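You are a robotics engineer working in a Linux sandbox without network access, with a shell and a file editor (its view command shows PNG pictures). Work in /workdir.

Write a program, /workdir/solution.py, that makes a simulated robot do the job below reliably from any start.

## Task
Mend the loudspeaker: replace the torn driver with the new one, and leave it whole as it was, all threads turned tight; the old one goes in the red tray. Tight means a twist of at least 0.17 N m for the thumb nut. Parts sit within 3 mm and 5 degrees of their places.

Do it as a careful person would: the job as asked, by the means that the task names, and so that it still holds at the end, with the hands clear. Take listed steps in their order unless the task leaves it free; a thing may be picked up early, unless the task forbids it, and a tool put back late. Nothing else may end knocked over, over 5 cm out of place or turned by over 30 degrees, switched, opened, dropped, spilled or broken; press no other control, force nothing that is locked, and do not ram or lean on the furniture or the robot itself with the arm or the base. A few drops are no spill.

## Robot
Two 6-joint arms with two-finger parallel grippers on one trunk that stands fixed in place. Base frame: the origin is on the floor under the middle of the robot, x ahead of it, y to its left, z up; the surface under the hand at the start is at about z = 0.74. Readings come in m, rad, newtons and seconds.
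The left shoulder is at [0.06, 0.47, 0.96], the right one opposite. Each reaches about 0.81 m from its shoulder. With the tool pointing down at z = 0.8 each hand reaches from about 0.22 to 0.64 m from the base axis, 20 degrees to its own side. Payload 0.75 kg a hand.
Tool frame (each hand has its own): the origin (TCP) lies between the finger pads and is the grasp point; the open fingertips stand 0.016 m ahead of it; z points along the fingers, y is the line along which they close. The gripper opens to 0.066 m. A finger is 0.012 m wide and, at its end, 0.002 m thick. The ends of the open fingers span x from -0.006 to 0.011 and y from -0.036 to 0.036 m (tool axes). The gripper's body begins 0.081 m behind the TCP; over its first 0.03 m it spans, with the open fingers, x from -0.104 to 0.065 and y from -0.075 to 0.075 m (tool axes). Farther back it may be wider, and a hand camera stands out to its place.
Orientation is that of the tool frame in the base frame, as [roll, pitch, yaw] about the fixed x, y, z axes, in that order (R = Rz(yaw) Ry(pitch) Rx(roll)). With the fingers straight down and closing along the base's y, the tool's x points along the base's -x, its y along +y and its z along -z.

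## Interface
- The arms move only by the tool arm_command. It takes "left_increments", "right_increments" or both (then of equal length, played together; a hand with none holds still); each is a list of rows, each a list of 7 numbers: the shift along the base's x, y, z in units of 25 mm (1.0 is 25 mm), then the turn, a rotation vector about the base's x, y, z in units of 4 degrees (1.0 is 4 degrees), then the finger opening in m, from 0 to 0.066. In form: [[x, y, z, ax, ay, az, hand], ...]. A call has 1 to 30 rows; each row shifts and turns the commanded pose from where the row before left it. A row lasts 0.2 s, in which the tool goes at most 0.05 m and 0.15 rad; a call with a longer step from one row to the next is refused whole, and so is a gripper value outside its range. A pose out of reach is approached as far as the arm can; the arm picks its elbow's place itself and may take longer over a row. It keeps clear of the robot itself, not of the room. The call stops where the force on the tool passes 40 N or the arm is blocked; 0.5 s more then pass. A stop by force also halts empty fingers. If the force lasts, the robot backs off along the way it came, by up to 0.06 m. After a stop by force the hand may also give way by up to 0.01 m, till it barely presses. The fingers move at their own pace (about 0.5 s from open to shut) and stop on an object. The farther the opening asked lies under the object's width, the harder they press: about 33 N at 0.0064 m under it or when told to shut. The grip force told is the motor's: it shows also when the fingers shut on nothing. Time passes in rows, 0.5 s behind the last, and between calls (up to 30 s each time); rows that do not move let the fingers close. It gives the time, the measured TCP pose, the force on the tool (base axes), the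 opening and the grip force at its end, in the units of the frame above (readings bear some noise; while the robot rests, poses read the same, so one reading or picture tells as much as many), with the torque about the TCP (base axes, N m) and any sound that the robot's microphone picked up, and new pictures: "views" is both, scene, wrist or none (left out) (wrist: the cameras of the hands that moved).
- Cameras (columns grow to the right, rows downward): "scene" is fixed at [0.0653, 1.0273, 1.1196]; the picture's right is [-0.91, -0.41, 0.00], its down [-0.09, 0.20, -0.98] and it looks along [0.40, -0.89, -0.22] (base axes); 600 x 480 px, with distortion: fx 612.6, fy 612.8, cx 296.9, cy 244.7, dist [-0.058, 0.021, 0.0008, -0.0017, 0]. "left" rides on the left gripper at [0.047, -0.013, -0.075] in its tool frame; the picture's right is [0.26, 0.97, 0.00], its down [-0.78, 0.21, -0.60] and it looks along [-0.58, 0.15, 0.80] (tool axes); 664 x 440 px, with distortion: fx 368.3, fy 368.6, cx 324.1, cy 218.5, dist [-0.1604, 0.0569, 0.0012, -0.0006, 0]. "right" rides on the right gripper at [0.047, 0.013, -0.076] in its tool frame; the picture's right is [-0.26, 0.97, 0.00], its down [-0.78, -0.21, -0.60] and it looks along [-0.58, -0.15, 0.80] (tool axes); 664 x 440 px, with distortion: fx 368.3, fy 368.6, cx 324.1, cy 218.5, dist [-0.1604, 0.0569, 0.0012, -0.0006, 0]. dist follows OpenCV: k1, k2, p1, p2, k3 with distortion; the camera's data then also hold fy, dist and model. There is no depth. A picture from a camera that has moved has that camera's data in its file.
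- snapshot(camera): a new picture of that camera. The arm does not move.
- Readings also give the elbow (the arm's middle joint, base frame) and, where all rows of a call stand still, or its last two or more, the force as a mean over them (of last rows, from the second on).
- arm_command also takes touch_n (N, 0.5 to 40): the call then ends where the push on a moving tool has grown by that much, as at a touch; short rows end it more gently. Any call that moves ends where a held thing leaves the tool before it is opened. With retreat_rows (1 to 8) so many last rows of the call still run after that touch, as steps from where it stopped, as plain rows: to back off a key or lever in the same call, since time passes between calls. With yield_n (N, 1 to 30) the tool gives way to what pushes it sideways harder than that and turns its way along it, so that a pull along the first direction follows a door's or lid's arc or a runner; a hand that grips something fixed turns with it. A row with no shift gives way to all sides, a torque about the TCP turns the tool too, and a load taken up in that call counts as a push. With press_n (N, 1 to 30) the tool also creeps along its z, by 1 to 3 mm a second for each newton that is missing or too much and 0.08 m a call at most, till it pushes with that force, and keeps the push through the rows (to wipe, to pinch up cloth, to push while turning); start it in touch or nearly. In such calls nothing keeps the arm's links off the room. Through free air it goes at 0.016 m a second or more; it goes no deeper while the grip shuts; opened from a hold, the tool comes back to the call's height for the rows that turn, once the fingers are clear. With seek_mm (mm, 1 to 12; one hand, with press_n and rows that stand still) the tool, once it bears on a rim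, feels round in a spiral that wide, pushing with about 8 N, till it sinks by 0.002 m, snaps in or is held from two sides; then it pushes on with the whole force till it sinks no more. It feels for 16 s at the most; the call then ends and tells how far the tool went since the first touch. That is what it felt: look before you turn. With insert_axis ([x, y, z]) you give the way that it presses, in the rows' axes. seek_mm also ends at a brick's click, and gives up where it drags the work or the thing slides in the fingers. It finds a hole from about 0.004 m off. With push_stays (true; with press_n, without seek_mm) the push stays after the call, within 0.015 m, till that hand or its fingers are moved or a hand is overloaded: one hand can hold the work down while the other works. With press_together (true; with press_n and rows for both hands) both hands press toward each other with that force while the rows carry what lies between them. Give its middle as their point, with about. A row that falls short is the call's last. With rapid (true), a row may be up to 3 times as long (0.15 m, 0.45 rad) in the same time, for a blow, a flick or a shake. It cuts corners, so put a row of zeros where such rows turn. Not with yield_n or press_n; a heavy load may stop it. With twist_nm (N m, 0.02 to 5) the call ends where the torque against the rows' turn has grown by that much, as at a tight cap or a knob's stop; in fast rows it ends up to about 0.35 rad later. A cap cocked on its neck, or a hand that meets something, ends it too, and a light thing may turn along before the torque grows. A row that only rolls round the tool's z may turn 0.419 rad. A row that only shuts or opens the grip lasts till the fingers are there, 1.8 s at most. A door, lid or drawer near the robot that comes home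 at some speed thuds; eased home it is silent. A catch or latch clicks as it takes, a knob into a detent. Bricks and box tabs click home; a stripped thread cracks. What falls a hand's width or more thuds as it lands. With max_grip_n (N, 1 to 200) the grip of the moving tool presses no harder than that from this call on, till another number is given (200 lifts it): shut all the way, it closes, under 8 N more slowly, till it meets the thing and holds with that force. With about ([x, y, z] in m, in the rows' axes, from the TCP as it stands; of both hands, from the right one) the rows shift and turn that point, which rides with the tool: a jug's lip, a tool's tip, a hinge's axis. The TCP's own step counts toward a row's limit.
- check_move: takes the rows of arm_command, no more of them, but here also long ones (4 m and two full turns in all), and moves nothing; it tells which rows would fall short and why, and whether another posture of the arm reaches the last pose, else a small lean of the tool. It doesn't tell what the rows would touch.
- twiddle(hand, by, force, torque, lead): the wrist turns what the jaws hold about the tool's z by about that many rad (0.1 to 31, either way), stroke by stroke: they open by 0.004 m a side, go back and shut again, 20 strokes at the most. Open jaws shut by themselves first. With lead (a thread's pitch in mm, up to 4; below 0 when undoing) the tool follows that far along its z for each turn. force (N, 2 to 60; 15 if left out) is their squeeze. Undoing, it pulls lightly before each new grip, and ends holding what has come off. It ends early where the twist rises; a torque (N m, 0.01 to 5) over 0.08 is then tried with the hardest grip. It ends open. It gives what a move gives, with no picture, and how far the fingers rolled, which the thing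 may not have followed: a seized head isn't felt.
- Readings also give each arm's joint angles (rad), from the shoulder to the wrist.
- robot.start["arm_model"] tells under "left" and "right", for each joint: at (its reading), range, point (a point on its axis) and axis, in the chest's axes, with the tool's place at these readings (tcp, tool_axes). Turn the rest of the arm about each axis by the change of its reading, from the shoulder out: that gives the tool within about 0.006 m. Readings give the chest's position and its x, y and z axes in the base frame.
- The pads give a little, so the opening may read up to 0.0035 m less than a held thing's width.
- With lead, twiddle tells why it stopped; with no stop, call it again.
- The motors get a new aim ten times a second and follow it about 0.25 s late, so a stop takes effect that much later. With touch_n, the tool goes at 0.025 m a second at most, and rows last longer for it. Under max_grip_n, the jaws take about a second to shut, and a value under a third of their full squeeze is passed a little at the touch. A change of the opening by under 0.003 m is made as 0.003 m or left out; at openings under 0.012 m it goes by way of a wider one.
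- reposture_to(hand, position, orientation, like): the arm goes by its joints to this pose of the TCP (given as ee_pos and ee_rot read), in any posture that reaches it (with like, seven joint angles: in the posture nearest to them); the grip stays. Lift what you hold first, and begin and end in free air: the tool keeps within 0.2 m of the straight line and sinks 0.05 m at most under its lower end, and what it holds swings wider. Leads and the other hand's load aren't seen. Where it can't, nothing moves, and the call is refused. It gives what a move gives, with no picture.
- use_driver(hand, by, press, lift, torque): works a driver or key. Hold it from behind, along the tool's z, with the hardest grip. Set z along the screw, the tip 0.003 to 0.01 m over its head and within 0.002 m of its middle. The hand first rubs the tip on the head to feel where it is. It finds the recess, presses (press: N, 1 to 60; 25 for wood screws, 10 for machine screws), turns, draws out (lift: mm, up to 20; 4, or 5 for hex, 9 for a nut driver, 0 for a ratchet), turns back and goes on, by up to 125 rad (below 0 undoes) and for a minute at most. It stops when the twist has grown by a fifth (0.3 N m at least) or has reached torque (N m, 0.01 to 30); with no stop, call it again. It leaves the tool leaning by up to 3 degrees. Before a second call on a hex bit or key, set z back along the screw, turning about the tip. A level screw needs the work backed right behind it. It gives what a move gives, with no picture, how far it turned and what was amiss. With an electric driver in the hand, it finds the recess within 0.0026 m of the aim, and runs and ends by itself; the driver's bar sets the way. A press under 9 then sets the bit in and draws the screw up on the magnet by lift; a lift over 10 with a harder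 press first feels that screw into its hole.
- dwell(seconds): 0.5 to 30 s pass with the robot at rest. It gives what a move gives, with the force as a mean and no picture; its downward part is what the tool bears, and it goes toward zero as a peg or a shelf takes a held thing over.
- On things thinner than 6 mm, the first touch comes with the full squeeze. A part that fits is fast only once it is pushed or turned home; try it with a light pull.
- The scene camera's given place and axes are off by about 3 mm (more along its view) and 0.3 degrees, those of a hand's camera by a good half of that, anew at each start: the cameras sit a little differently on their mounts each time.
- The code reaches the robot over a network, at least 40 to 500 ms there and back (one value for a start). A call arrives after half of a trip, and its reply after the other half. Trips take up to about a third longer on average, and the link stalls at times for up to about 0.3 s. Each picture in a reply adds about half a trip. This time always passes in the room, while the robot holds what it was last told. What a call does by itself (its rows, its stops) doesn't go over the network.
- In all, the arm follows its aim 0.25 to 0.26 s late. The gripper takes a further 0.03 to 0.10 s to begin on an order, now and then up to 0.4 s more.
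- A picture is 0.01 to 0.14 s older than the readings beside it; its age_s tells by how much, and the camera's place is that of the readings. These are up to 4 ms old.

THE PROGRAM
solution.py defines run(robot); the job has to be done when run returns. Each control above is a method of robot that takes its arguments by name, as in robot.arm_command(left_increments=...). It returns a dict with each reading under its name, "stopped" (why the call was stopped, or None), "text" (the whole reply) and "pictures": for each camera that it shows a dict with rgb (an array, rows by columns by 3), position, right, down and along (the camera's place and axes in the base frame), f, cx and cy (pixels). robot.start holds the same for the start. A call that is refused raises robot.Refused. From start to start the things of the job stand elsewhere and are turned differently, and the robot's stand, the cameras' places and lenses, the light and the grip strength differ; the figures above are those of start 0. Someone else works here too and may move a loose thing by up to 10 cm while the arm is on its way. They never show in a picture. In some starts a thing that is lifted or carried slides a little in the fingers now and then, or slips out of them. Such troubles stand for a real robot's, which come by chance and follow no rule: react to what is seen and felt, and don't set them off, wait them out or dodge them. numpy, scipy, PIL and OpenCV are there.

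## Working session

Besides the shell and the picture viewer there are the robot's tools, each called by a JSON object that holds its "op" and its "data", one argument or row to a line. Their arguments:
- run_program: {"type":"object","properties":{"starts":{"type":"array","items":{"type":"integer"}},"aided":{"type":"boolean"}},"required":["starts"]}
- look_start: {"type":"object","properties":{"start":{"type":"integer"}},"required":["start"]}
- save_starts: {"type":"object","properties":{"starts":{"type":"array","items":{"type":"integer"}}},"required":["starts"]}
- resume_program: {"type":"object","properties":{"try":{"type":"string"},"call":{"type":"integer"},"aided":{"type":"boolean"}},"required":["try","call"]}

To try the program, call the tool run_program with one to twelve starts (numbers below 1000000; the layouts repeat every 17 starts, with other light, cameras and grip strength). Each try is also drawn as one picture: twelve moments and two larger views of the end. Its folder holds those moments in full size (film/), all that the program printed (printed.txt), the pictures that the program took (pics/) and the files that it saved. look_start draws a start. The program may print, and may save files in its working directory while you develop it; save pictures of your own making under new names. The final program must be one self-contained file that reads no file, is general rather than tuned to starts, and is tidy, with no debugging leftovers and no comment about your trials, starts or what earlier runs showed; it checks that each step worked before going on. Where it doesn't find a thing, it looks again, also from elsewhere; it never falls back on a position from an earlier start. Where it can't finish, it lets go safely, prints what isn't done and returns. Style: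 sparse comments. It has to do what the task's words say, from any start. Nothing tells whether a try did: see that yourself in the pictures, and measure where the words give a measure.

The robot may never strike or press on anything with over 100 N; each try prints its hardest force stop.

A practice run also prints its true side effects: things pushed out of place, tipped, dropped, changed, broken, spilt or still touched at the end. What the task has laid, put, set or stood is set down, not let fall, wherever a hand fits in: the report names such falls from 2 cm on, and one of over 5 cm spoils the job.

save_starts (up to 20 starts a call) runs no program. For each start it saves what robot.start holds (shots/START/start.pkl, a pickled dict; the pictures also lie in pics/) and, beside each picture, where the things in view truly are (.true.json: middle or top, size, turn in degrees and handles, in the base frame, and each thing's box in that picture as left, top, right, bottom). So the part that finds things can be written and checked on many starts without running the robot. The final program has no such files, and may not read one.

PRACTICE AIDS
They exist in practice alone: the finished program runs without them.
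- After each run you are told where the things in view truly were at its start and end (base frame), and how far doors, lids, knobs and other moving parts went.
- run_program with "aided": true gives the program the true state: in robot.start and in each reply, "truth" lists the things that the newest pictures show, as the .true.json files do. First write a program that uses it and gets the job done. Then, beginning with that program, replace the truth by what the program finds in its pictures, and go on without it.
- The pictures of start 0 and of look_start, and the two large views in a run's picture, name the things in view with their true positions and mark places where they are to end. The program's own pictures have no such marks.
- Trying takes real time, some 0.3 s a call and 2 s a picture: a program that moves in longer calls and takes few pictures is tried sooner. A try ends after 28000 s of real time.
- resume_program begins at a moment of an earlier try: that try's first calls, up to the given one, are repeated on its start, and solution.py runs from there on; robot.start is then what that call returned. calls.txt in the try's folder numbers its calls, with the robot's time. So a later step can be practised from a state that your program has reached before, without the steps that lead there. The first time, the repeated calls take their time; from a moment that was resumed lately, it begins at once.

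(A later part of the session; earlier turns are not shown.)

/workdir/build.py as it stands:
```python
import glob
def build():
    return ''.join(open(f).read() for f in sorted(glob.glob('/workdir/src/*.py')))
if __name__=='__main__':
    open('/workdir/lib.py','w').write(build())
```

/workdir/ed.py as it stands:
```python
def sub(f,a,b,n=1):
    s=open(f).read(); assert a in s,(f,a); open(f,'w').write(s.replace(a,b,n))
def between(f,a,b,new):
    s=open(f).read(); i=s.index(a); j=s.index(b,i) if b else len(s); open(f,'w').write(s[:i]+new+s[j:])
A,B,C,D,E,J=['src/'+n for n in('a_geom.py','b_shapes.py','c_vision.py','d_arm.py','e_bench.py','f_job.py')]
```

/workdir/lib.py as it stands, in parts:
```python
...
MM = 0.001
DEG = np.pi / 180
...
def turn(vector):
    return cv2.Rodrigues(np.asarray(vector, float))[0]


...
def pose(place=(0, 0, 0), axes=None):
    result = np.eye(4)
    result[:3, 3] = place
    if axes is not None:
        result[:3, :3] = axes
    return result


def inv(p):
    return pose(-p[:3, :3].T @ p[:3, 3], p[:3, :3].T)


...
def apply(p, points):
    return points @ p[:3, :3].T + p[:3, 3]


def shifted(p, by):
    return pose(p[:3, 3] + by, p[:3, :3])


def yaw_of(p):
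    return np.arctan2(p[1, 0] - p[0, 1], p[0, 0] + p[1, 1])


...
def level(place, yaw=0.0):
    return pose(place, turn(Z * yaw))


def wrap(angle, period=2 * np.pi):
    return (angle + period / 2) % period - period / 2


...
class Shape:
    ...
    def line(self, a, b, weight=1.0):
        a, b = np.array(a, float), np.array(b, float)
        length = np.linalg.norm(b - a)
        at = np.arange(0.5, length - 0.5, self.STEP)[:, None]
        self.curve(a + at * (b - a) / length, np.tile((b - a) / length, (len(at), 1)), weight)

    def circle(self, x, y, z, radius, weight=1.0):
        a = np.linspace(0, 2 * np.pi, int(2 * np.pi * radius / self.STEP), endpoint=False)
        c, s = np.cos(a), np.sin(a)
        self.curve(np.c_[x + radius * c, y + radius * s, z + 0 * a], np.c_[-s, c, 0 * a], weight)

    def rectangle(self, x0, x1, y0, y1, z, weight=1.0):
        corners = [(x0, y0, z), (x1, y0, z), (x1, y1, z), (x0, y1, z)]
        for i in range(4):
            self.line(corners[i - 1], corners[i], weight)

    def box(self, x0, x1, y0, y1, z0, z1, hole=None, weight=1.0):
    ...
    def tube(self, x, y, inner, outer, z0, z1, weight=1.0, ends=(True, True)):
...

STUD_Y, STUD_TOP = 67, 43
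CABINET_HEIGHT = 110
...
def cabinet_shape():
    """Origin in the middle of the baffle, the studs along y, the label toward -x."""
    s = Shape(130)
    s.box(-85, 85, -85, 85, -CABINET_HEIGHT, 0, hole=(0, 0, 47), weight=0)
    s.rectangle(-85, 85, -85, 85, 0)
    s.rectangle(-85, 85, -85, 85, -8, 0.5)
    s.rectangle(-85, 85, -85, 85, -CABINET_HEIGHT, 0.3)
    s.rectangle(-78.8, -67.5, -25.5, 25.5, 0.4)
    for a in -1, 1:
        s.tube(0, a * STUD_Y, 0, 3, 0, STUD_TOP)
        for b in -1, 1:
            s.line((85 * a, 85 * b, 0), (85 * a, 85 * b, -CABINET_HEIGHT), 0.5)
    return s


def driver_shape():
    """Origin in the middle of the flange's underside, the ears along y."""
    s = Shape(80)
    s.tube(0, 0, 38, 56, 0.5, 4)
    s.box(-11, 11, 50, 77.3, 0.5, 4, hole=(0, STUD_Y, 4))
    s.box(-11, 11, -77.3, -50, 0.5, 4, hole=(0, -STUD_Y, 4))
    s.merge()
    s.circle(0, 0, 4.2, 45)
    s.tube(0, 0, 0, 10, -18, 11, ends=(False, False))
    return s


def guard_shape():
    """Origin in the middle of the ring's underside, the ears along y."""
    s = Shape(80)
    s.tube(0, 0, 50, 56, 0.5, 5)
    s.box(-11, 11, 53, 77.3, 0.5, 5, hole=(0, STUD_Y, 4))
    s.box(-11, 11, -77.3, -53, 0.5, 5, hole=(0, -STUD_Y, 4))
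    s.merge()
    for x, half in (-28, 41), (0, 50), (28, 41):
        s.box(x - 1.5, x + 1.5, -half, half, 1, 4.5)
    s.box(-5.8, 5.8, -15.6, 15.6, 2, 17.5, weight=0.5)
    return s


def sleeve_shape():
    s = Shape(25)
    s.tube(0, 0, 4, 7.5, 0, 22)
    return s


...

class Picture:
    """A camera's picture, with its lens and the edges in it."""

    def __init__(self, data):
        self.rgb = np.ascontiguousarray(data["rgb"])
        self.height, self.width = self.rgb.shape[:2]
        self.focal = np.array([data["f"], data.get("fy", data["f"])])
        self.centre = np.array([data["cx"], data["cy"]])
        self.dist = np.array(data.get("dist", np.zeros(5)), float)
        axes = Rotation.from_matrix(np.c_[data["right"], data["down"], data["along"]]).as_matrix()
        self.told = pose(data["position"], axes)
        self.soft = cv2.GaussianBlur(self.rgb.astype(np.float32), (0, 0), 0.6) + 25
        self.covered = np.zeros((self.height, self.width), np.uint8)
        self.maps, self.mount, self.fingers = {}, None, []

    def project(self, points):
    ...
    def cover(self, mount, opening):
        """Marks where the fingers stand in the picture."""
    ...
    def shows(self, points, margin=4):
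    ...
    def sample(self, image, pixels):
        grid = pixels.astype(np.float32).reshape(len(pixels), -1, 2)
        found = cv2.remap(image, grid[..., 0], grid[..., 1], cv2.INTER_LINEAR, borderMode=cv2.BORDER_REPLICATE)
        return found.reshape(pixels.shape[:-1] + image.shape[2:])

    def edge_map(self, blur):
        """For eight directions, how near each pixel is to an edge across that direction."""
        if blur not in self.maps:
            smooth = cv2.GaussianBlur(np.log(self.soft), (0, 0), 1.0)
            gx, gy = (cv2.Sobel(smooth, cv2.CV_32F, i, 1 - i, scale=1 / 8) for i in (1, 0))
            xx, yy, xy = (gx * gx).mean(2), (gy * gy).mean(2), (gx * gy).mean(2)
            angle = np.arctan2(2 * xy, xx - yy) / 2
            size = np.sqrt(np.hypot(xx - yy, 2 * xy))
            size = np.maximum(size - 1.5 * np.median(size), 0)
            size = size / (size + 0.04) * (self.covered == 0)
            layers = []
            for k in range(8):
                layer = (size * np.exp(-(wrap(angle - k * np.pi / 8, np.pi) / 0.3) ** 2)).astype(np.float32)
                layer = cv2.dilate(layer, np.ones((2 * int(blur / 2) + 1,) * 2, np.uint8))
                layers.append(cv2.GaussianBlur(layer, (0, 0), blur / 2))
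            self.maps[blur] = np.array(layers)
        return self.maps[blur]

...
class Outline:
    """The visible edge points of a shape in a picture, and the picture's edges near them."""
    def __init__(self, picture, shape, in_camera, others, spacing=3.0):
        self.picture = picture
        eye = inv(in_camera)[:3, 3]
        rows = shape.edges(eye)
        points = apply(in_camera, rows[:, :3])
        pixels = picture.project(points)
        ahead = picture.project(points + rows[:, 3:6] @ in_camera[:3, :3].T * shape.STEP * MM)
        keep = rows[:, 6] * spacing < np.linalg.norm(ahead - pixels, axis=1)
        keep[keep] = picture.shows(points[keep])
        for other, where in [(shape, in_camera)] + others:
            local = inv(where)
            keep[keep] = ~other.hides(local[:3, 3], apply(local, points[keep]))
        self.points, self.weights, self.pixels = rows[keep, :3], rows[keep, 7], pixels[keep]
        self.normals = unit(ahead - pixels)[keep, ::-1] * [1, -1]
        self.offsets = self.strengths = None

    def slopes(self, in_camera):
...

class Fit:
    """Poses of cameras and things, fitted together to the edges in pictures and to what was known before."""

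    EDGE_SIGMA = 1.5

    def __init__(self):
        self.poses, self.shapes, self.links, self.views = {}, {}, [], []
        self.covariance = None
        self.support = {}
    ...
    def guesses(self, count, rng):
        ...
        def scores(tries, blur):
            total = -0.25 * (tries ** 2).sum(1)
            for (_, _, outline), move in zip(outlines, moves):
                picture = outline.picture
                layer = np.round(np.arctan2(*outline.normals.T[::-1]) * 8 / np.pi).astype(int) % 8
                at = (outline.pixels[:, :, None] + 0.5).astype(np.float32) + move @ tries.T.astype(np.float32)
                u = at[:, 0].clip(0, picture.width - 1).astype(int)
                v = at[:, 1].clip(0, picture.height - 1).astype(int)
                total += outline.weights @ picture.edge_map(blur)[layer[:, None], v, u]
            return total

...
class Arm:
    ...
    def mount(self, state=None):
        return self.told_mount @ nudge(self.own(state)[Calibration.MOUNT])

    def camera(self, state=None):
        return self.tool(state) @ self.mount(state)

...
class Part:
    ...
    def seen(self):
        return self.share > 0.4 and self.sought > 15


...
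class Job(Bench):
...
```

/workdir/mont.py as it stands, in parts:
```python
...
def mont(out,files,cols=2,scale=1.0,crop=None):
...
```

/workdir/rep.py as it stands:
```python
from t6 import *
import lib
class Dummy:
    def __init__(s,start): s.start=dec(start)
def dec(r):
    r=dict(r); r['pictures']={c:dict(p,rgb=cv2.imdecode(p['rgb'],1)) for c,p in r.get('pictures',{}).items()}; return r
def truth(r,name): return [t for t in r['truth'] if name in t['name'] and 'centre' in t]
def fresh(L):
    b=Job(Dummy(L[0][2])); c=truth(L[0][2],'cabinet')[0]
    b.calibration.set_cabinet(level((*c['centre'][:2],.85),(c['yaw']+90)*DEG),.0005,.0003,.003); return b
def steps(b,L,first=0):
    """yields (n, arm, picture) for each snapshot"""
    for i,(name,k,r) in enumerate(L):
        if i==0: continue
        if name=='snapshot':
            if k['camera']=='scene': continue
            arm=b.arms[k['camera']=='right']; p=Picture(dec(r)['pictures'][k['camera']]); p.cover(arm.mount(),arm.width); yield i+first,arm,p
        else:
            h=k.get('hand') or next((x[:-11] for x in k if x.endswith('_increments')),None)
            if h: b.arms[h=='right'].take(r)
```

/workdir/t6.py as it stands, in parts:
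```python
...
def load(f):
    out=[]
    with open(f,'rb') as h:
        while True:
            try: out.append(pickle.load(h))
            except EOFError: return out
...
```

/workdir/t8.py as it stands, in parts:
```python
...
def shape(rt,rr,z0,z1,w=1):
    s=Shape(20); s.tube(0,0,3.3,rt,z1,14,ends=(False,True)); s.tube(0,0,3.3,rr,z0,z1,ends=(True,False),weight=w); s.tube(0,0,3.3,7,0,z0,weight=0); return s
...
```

```bash
cd /workdir && cat > v/e2.py <<'EOF'
import sys; sys.path.insert(0,'/workdir')
from ed import *
# shapes
sub(B,"STUD_Y, STUD_TOP = 67, 43","STUD_Y, STUD_TOP = 67, 43.5")
sub(B,"    s.rectangle(-85, 85, -85, 85, -8, 0.5)\n","    s.rectangle(-85, 85, -85, 85, -8.5, 0.3)\n")
sub(B,"        s.tube(0, a * STUD_Y, 0, 3, 0, STUD_TOP)\n","        s.tube(0, a * STUD_Y, 0, 3, 0, 42.5, ends=(True, False))\n        s.circle(0, a * STUD_Y, 43.8, 2)\n")
sub(B,"            s.line((85 * a, 85 * b, 0), (85","            s.circle(77 * a, 77 * b, 0.3, 1.8)\n            s.line((85 * a, 85 * b, 0), (85")
sub(B,"    s.tube(0, 0, 0, 10, -18, 11, ends=(False, False))\n","    s.tube(0, 0, 0, 10.1, -16, 12, ends=(False, True))\n    s.tube(0, 0, 0, 6, 12, 17, weight=0)\n    s.circle(0, 0, 20.5, 3)\n")
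sub(B,"    s.box(-5.8, 5.8, -15.6, 15.6, 2, 17.5, weight=0.5)\n","    s.box(-6, 6, -15, 15, 4, 17.6, weight=0)\n    s.rectangle(-6, 6, -15, 15, 17.6)\n")
sub(B,"s.tube(0, 0, 4, 7.5, 0, 22)","s.tube(0, 0, 3.5, 7.55, 0, 22)")
# vision
sub(C,"        self.maps, self.mount, self.fingers = {}, None, []\n","        self.maps, self.mount, self.fingers, self.camera = {}, None, [], self.told\n")
sub(C,"    def edge_map(self, blur):",'''    def unrolled(self, image, height):
        """An image of this picture's size as a map of the level plane at that height, and where that is seen."""
        points = apply(inv(self.camera), MAP.reshape(-1, 3) + Z * height)
        return (self.sample(image, self.project(points).reshape(*MAP.shape[:2], 2)),
                self.shows(points).reshape(MAP.shape[:2]))

    def edge_map(self, blur):''')
sub(C,"class Picture:",'''CELL = 5 * MM
MAP = np.mgrid[0.15:0.9:CELL, -0.85:0.85:CELL, 0:1].transpose(1, 2, 3, 0)[:, :, 0]


class Picture:''')
sub(C,"class Fit:",'''def sweep(picture, shape, middle, reach, yaws, things, count):
    """Slides a shape about the level plane through a pose; gives the poses at which its edges fit best."""
    back = inv(picture.camera)
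    others = [(other, back @ where) for other, where in things]
    step = 3.5 * np.linalg.norm(apply(back, middle[:3, 3])) / picture.focal[0]
    offsets = np.mgrid[-6:7, -6:7, 0:1].reshape(3, -1).T * step
    cells = int(round(reach / (13 * step)))
    layers = picture.edge_map(4)
    layers = layers - 0.7 * layers.mean(0)
    found = []
    for cell in np.mgrid[-cells:cells + 1, -cells:cells + 1, 0:1].reshape(3, -1).T * 13 * step:
        place = apply(back, middle[:3, 3] + cell)
        if place[2] < 0.05 or np.abs(place[:2]).max() > 1.1 * place[2] + shape.size:
            continue
        for yaw in yaws:
            where = pose(middle[:3, 3] + cell, turn(Z * yaw) @ middle[:3, :3])
            outline = Outline(picture, shape, back @ where, others, 6.0)
            if len(outline.points) > 7:
                points = apply(back @ where, outline.points) + (offsets @ back[:3, :3].T)[:, None]
                u, v = (picture.project(points.reshape(-1, 3)) + 0.5).astype(int).T.reshape(2, len(offsets), -1)
                inside = (u >= 0) & (u < picture.width) & (v >= 0) & (v < picture.height)
                scores = (layers[outline.layers, v * inside, u * inside] * inside) @ outline.weights
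                scores /= outline.weights.sum() + 0.3 * shape.size / step + 4
                found.append((scores.max(), shifted(where, offsets[scores.argmax()])))
    best = []
    for _, where in sorted(found, key=lambda f: -f[0]):
        if len(best) < count and all(np.linalg.norm((where - b)[:3, 3]) > 0.3 * shape.size for b in best):
            best.append(where)
    return best


def redness(pictures, height):
    """A map with 1 where the pictures show red, -1 where they show something else, 0 where it is dark or unseen."""
    total = np.zeros(MAP.shape[:2])
    for picture in pictures:
        colours, shown = picture.unrolled(np.log(picture.soft), height)
        total += shown * np.where(colours @ [1, -2, 1] > 0.3, 1, -1 * (colours.max(2) > np.log(120)))
    return total.clip(-1, 1).astype(np.float32)


def match_rectangle(signs, size):
    """For each yaw and cell of a map of signs, how well a rectangle of that size fits there."""
    yaws = np.arange(0, 180, 6) * DEG
    grid = np.mgrid[-34:35, -34:35, 0:1].transpose(1, 2, 3, 0)[:, :, 0] * CELL
    scores = []
    for yaw in yaws:
        beyond = (np.abs(grid @ turn(Z * yaw))[..., :2] - np.array(size) / 2).max(2)
        stencil = np.where(beyond < 0, 1.0, -1.0 * (beyond < 0.025)) / (beyond < 0).sum()
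        scores.append(cv2.filter2D(signs, -1, stencil, borderType=cv2.BORDER_CONSTANT))
    return yaws, np.array(scores)


def free_room(pictures, height, beside):
    """A map of the distance to anything but bare table. The mask marks cells next to what stands on the table."""
    bare = np.zeros(MAP.shape[:2], np.uint8)
    for picture in pictures:
        smooth = cv2.GaussianBlur(np.log(picture.soft), (0, 0), 1.8)
        slope = np.hypot(*(cv2.Sobel(smooth, cv2.CV_32F, i, 1 - i, scale=1 / 8) for i in (1, 0))).max(2)
        values, shown = picture.unrolled(np.dstack([smooth, cv2.dilate(slope, np.ones((5, 5), np.uint8))]), height)
        plain = shown & (values[..., 3] < 0.017)
        if (plain & beside).sum() > 50:
            off = values[..., :3] - np.median(values[plain & beside, :3], axis=0)
            bare |= plain & (np.abs(off.mean(2)) < 0.45) & (np.ptp(off, axis=2) < 0.2)
    bare = cv2.morphologyEx(cv2.medianBlur(bare, 3), cv2.MORPH_OPEN, np.ones((5, 5), np.uint8))
    patches = cv2.connectedComponents(bare)[1]
    table = np.isin(patches, patches[beside & (bare > 0)])
    return cv2.distanceTransform(table.astype(np.uint8), cv2.DIST_L2, 5) * CELL


class Fit:''')
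sub(C,"        self.offsets = self.strengths = None\n","        self.layers = np.round(np.arctan2(*self.normals.T[::-1]) * 8 / np.pi).astype(int) % 8\n        self.offsets = self.strengths = None\n")
sub(C,"                layer = np.round(np.arctan2(*outline.normals.T[::-1]) * 8 / np.pi).astype(int) % 8\n","")
sub(C,"picture.edge_map(blur)[layer[:, None], v, u]","picture.edge_map(blur)[outline.layers[:, None], v, u]")
EOF
python3 v/e2.py && python3 build.py && cat > t14.py <<'EOF'
from rep import *
import json,time,sys
def tr(i,name):
    for c in('scene','left','right'):
        for t in json.load(open(f'shots/{i}/pics/000_{c}.true.json')):
            if name in t['name'] and 'centre' in t: return t
if __name__=='__main__':
  ims=[]
  for i in range(17):
    st=pickle.load(open(f'shots/{i}/start.pkl','rb')); import types; b=Job(types.SimpleNamespace(start=st))
    P={c:Picture(st['pictures'][c]) for c in st['pictures']}
    for a in b.arms: P[a.side].cover(a.mount(),a.width); P[a.side].camera=a.camera()
    t=time.time(); c=tr(i,'cabinet'); W=sweep(P['scene'],b.cabinet_shape,level((.47,0,.85)),.25,np.arange(-40,50,10)*DEG,[],3)
    s=f'{i} cab '+' '.join('%d/%d'%(np.linalg.norm(w[:2,3]-c['centre'][:2])/MM,yaw_of(w)/DEG) for w in W)+' %.1fs'%(time.time()-t)
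    t=time.time(); c=tr(i,'new driver'); W=sweep(P['right'],b.new.shape,level((.4,-.22,.788)),.2,[0],[(b.cabinet_shape,level((*tr(i,'cabinet')['centre'][:2],.85)))],3)
    s+=' | new '+' '.join('%d'%(np.linalg.norm(w[:2,3]-c['centre'][:2])/MM) for w in W)+' %.1fs'%(time.time()-t)
    c=tr(i,'red tray')
    for ps in (list(P.values()),[P['scene']]):
        m=redness(ps,.76); Y_,S=match_rectangle(m,(.2,.17)); k=np.unravel_index(S.argmax(),S.shape)
        s+=' | tray %.2f'%S.max()+str(((MAP[k[1:]][:2]-c['centre'][:2])/MM).round())+' %d'%(wrap(Y_[k[0]]-c['yaw']*DEG,np.pi)/DEG)
        ims.append(np.dstack([((m+1)*127).astype(np.uint8)]*3))
    print(s)
  print(c); mont('v/m_w.jpg',ims,6,.9)
EOF
python3 t14.py
```

```text
Traceback (most recent call last):
  File "/workdir/t14.py", line 13, in <module>
    t=time.time(); c=tr(i,'cabinet'); W=sweep(P['scene'],b.cabinet_shape,level((.47,0,.85)),.25,np.arange(-40,50,10)*DEG,[],3)
                     ~~^^^^^^^^^^^^^
  File "/workdir/t14.py", line 6, in tr
    if name in t['name'] and 'centre' in t: return t
               ~^^^^^^^^
TypeError: string indices must be integers, not 'str'
```

```bash
cd /workdir; ls; wc -l src/*.py; cat src/a_geom.py src/b_shapes.py
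```

```text
__pycache__
build.py
dev.py
ed.py
geo0.py
harness.py
kin0.py
last.sh
lg.sh
lib.py
mont.py
pics
rep.py
replay.py
runs
seq.py
shots
sm.sh
solution.py
src
start0
t1.py
t10.py
t11.py
t12.py
t13.py
t14.py
t2.py
t3.py
t4.py
t5.py
t6.py
t7.py
t8.py
t9.py
tab.py
v
viz.py
   80 src/a_geom.py
  229 src/b_shapes.py
  364 src/c_vision.py
  340 src/d_arm.py
  110 src/e_bench.py
  338 src/f_job.py
 1461 total
import cv2
import numpy as np
from scipy.spatial import ConvexHull
from scipy.spatial.transform import Rotation

MM = 0.001
DEG = np.pi / 180
X, Y, Z = np.eye(3)


# ---------------------------------------------------------------- rigid poses

def turn(vector):
    return cv2.Rodrigues(np.asarray(vector, float))[0]


def turn_of(matrix):
    return Rotation.from_matrix(matrix[:3, :3]).as_rotvec()


def pose(place=(0, 0, 0), axes=None):
    result = np.eye(4)
    result[:3, 3] = place
    if axes is not None:
        result[:3, :3] = axes
    return result


def inv(p):
    return pose(-p[:3, :3].T @ p[:3, 3], p[:3, :3].T)


def nudge(six):
    return pose(six[3:], turn(six[:3]))


def six_of(p):
    return np.r_[turn_of(p), p[:3, 3]]


def apply(p, points):
    return points @ p[:3, :3].T + p[:3, 3]


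def shifted(p, by):
    return pose(p[:3, 3] + by, p[:3, :3])


def yaw_of(p):
    return np.arctan2(p[1, 0] - p[0, 1], p[0, 0] + p[1, 1])


def tilt_of(p):
    return np.arccos(np.clip(p[2, 2], -1, 1))


def level(place, yaw=0.0):
    return pose(place, turn(Z * yaw))


def wrap(angle, period=2 * np.pi):
    return (angle + period / 2) % period - period / 2


def unit(v):
    return v / np.maximum(np.linalg.norm(v, axis=-1, keepdims=True), 1e-12)


def cross_matrix(v):
    return np.array([[0, -v[2], v[1]], [v[2], 0, -v[0]], [-v[1], v[0], 0]])


def adjoint(p):
    axes = p[:3, :3]
    return np.block([[axes, np.zeros((3, 3))], [cross_matrix(p[:3, 3]) @ axes, axes]])


def spread(tilt, yaw, side, height):
    """Covariance of a pose in its own frame, from degrees and millimetres."""
    return np.diag(np.r_[np.array([tilt, tilt, yaw]) * DEG, np.array([side, side, height]) * MM] ** 2)


# ---------------------------------------------------------------- the parts' shapes (given in mm)

def scatter(count):
    return (np.arange(count) * 0.6180339887 + 0.31) % 1


class Shape:
    """Upright boxes and cylinders that hide things, and the edges that show in a picture."""

    STEP = 0.4

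    def __init__(self, size):
        self.size = size * MM
        self.solids, self.walls, self.curves = [], [], []

    def curve(self, points, tangents, weight):
        self.curves.append(np.c_[points * MM, tangents, scatter(len(points)), np.full(len(points), weight)])

    def line(self, a, b, weight=1.0):
        a, b = np.array(a, float), np.array(b, float)
        length = np.linalg.norm(b - a)
        at = np.arange(0.5, length - 0.5, self.STEP)[:, None]
        self.curve(a + at * (b - a) / length, np.tile((b - a) / length, (len(at), 1)), weight)

    def circle(self, x, y, z, radius, weight=1.0):
        a = np.linspace(0, 2 * np.pi, int(2 * np.pi * radius / self.STEP), endpoint=False)
        c, s = np.cos(a), np.sin(a)
        self.curve(np.c_[x + radius * c, y + radius * s, z + 0 * a], np.c_[-s, c, 0 * a], weight)

    def rectangle(self, x0, x1, y0, y1, z, weight=1.0):
        corners = [(x0, y0, z), (x1, y0, z), (x1, y1, z), (x0, y1, z)]
        for i in range(4):
            self.line(corners[i - 1], corners[i], weight)

    def box(self, x0, x1, y0, y1, z0, z1, hole=None, weight=1.0):
        self.solids.append((np.array([x0, x1, y0, y1]) * MM, z0 * MM, z1 * MM, hole and np.array(hole) * MM))
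        if weight:
            self.rectangle(x0, x1, y0, y1, z0, weight)
            self.rectangle(x0, x1, y0, y1, z1, weight)
            for x, y in (x0, y0), (x1, y0), (x1, y1), (x0, y1):
                self.line((x, y, z0), (x, y, z1), weight)
            if hole:
                self.circle(*hole[:2], z0, hole[2], weight)
                self.circle(*hole[:2], z1, hole[2], weight)

    def tube(self, x, y, inner, outer, z0, z1, weight=1.0, ends=(True, True)):
        hole = np.array([x, y, inner]) * MM if inner else None
        self.solids.append((np.array([x, y, outer]) * MM, z0 * MM, z1 * MM, hole))
        if weight:
            self.walls.append((x * MM, y * MM, outer * MM, np.arange(z0 + 0.5, z1 - 0.5, self.STEP) * MM, weight))
            for z, shown in zip((z0, z1), ends):
                for radius in inner, outer:
                    if radius and shown:
                        self.circle(x, y, z, radius, weight)

    def merge(self):
        """Drops the edges that lie where two solids join."""
        edges = np.vstack(self.curves)
        x, y, z = edges[:, :3].T
        gap = 0.05 * MM
        for base, z0, z1, hole in self.solids:
            inside = (z > z0 - gap) & (z < z1 + gap)
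            if len(base) == 3:
                inside &= np.hypot(x - base[0], y - base[1]) < base[2] - gap
            else:
                inside &= (x > base[0] + gap) & (x < base[1] - gap) & (y > base[2] + gap) & (y < base[3] - gap)
            if hole is not None:
                inside &= np.hypot(x - hole[0], y - hole[1]) > hole[2] + gap
            edges[inside, 7] = 0
        self.curves = [edges[edges[:, 7] > 0]]

    def edges(self, eye):
        """Rows of point, tangent, rank and weight, with the outlines of the cylinders as seen from eye."""
        if len(self.curves) > 1:
            self.curves = [np.vstack(self.curves)]
        rows = list(self.curves)
        for x, y, radius, heights, weight in self.walls:
            away = np.hypot(eye[0] - x, eye[1] - y)
            if away > 1.2 * radius:
                for side in -1, 1:
                    a = np.arctan2(eye[1] - y, eye[0] - x) + side * np.arccos(radius / away)
                    row = np.tile([x + radius * np.cos(a), y + radius * np.sin(a), 0, 0, 0, 1, 0, weight],
                                  (len(heights), 1))
                    row[:, 2], row[:, 6] = heights, scatter(len(heights))
                    rows.append(row)
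        return np.vstack(rows)

    def hides(self, eye, points):
        ray = points - eye
        ray[np.abs(ray) < 1e-9] = 1e-9
        length = np.linalg.norm(ray, axis=1)
        flat = ray[:, 0] ** 2 + ray[:, 1] ** 2

        def slab(axis, low, high):
            a, b = (low - eye[axis]) / ray[:, axis], (high - eye[axis]) / ray[:, axis]
            return np.minimum(a, b), np.maximum(a, b)

        def disc(x, y, radius):
            middle = ((x - eye[0]) * ray[:, 0] + (y - eye[1]) * ray[:, 1]) / flat
            half = np.sqrt(np.maximum(middle ** 2 - ((x - eye[0]) ** 2 + (y - eye[1]) ** 2 - radius ** 2) / flat, 0))
            return middle - half, middle + half

        def both(a, b):
            return np.maximum(a[0], b[0]), np.minimum(a[1], b[1])

        hidden = np.zeros(len(points), bool)
        for base, z0, z1, hole in self.solids:
            span = disc(*base) if len(base) == 3 else both(slab(0, *base[:2]), slab(1, *base[2:]))
            span = both(both(span, slab(2, z0, z1)), (0, 1))
            through = span[1] - span[0]
            if hole is not None:
                free = both(span, disc(*hole))
                through -= np.maximum(free[1] - free[0], 0)
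            hidden |= through * length > 0.1 * MM
        return hidden

    def gap(self, points):
        """About how far the nearest of the points is from the solids."""
        x, y, z = points[np.linalg.norm(points[:, :2], axis=1) < self.size + 0.02].T
        least = 0.02
        for base, z0, z1, hole in self.solids:
            if len(base) == 3:
                away = np.hypot(x - base[0], y - base[1]) - base[2]
            else:
                away = np.max([base[0] - x, x - base[1], base[2] - y, y - base[3]], axis=0)
            if hole is not None:
                away = np.maximum(away, hole[2] - np.hypot(x - hole[0], y - hole[1]))
            least = np.max([away, z0 - z, z - z1], axis=0).min(initial=least)
        return least


STUD_Y, STUD_TOP = 67, 43.5
CABINET_HEIGHT = 110
DRIVER_FOOT = 48


def cabinet_shape():
    """Origin in the middle of the baffle, the studs along y, the label toward -x."""
    s = Shape(130)
    s.box(-85, 85, -85, 85, -CABINET_HEIGHT, 0, hole=(0, 0, 47), weight=0)
    s.rectangle(-85, 85, -85, 85, 0)
    s.rectangle(-85, 85, -85, 85, -8.5, 0.3)
    s.rectangle(-85, 85, -85, 85, -CABINET_HEIGHT, 0.3)
    s.rectangle(-78.8, -67.5, -25.5, 25.5, 0.4)
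    for a in -1, 1:
        s.tube(0, a * STUD_Y, 0, 3, 0, 42.5, ends=(True, False))
        s.circle(0, a * STUD_Y, 43.8, 2)
        for b in -1, 1:
            s.circle(77 * a, 77 * b, 0.3, 1.8)
            s.line((85 * a, 85 * b, 0), (85 * a, 85 * b, -CABINET_HEIGHT), 0.5)
    return s


def driver_shape():
    """Origin in the middle of the flange's underside, the ears along y."""
    s = Shape(80)
    s.tube(0, 0, 38, 56, 0.5, 4)
    s.box(-11, 11, 50, 77.3, 0.5, 4, hole=(0, STUD_Y, 4))
    s.box(-11, 11, -77.3, -50, 0.5, 4, hole=(0, -STUD_Y, 4))
    s.merge()
    s.circle(0, 0, 4.2, 45)
    s.tube(0, 0, 0, 10.1, -16, 12, ends=(False, True))
    s.tube(0, 0, 0, 6, 12, 17, weight=0)
    s.circle(0, 0, 20.5, 3)
    return s


def guard_shape():
    """Origin in the middle of the ring's underside, the ears along y."""
    s = Shape(80)
    s.tube(0, 0, 50, 56, 0.5, 5)
    s.box(-11, 11, 53, 77.3, 0.5, 5, hole=(0, STUD_Y, 4))
    s.box(-11, 11, -77.3, -53, 0.5, 5, hole=(0, -STUD_Y, 4))
    s.merge()
    for x, half in (-28, 41), (0, 50), (28, 41):
        s.box(x - 1.5, x + 1.5, -half, half, 1, 4.5)
    s.box(-6, 6, -15, 15, 4, 17.6, weight=0)
    s.rectangle(-6, 6, -15, 15, 17.6)
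    return s


def sleeve_shape():
    s = Shape(25)
    s.tube(0, 0, 3.5, 7.55, 0, 22)
    return s


def nut_shape():
    s = Shape(20)
    s.tube(0, 0, 3.3, 12.4, 13.5, 14, ends=(False, True))
    s.tube(0, 0, 3.3, 12.8, 4.7, 13.5, ends=(True, False))
    s.tube(0, 0, 3.3, 7, 0, 4.7, weight=0)
    return s


FINGERTIP = 16 * MM
FINGER_HULLS = [
    [(8.3, 0, 16), (8.3, 1.7, 16), (-1, 0, 16), (20.7, 29.5, -46), (20.7, 0, -46), (-30, 7.8, -62), (0, 30, -62)],
    [(26.5, 3.5, -46), (26.5, 23, -46), (27.5, 3.5, -54), (27.5, 23, -54), (15, 3.5, -64), (15, 23, -64)],
]


def fingers_shape(opening):
    """The fingers' outlines, in the tool's frame."""
    s = Shape(60)
    half = opening / MM / 2
    for side in -1, 1:
        s.line((8.5, side * (half + 2.1), 15), (15.9, side * (half + 18.7), -22))
        s.line((7.8, side * half, 16), (-0.5, side * half, 16), 3.0)
        s.line((-1.7, side * (half + 0.2), 14), (-19.5, side * (half + 5), -34))
    return s


def finger_corners(opening):
    return [(np.array(hull) * MM + Y * opening / 2) * [1, side, 1] for hull in FINGER_HULLS for side in (1, -1)]


def finger_points(opening):
    """For each convex piece of the fingers, points that fill it."""
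    return [np.unique(np.linspace(corners[:, None], corners[None], 14).reshape(-1, 3).round(5), axis=0)
            for corners in finger_corners(opening)]


def hand_points(opening):
    body = np.mgrid[-104:66:6.5, -75:76:6, -111:-80:30].reshape(3, -1).T
    camera = np.mgrid[30:66:5, -35:36:5, -68:-67].reshape(3, -1).T
    return np.vstack(finger_points(opening) + [body * MM, camera * MM])
```

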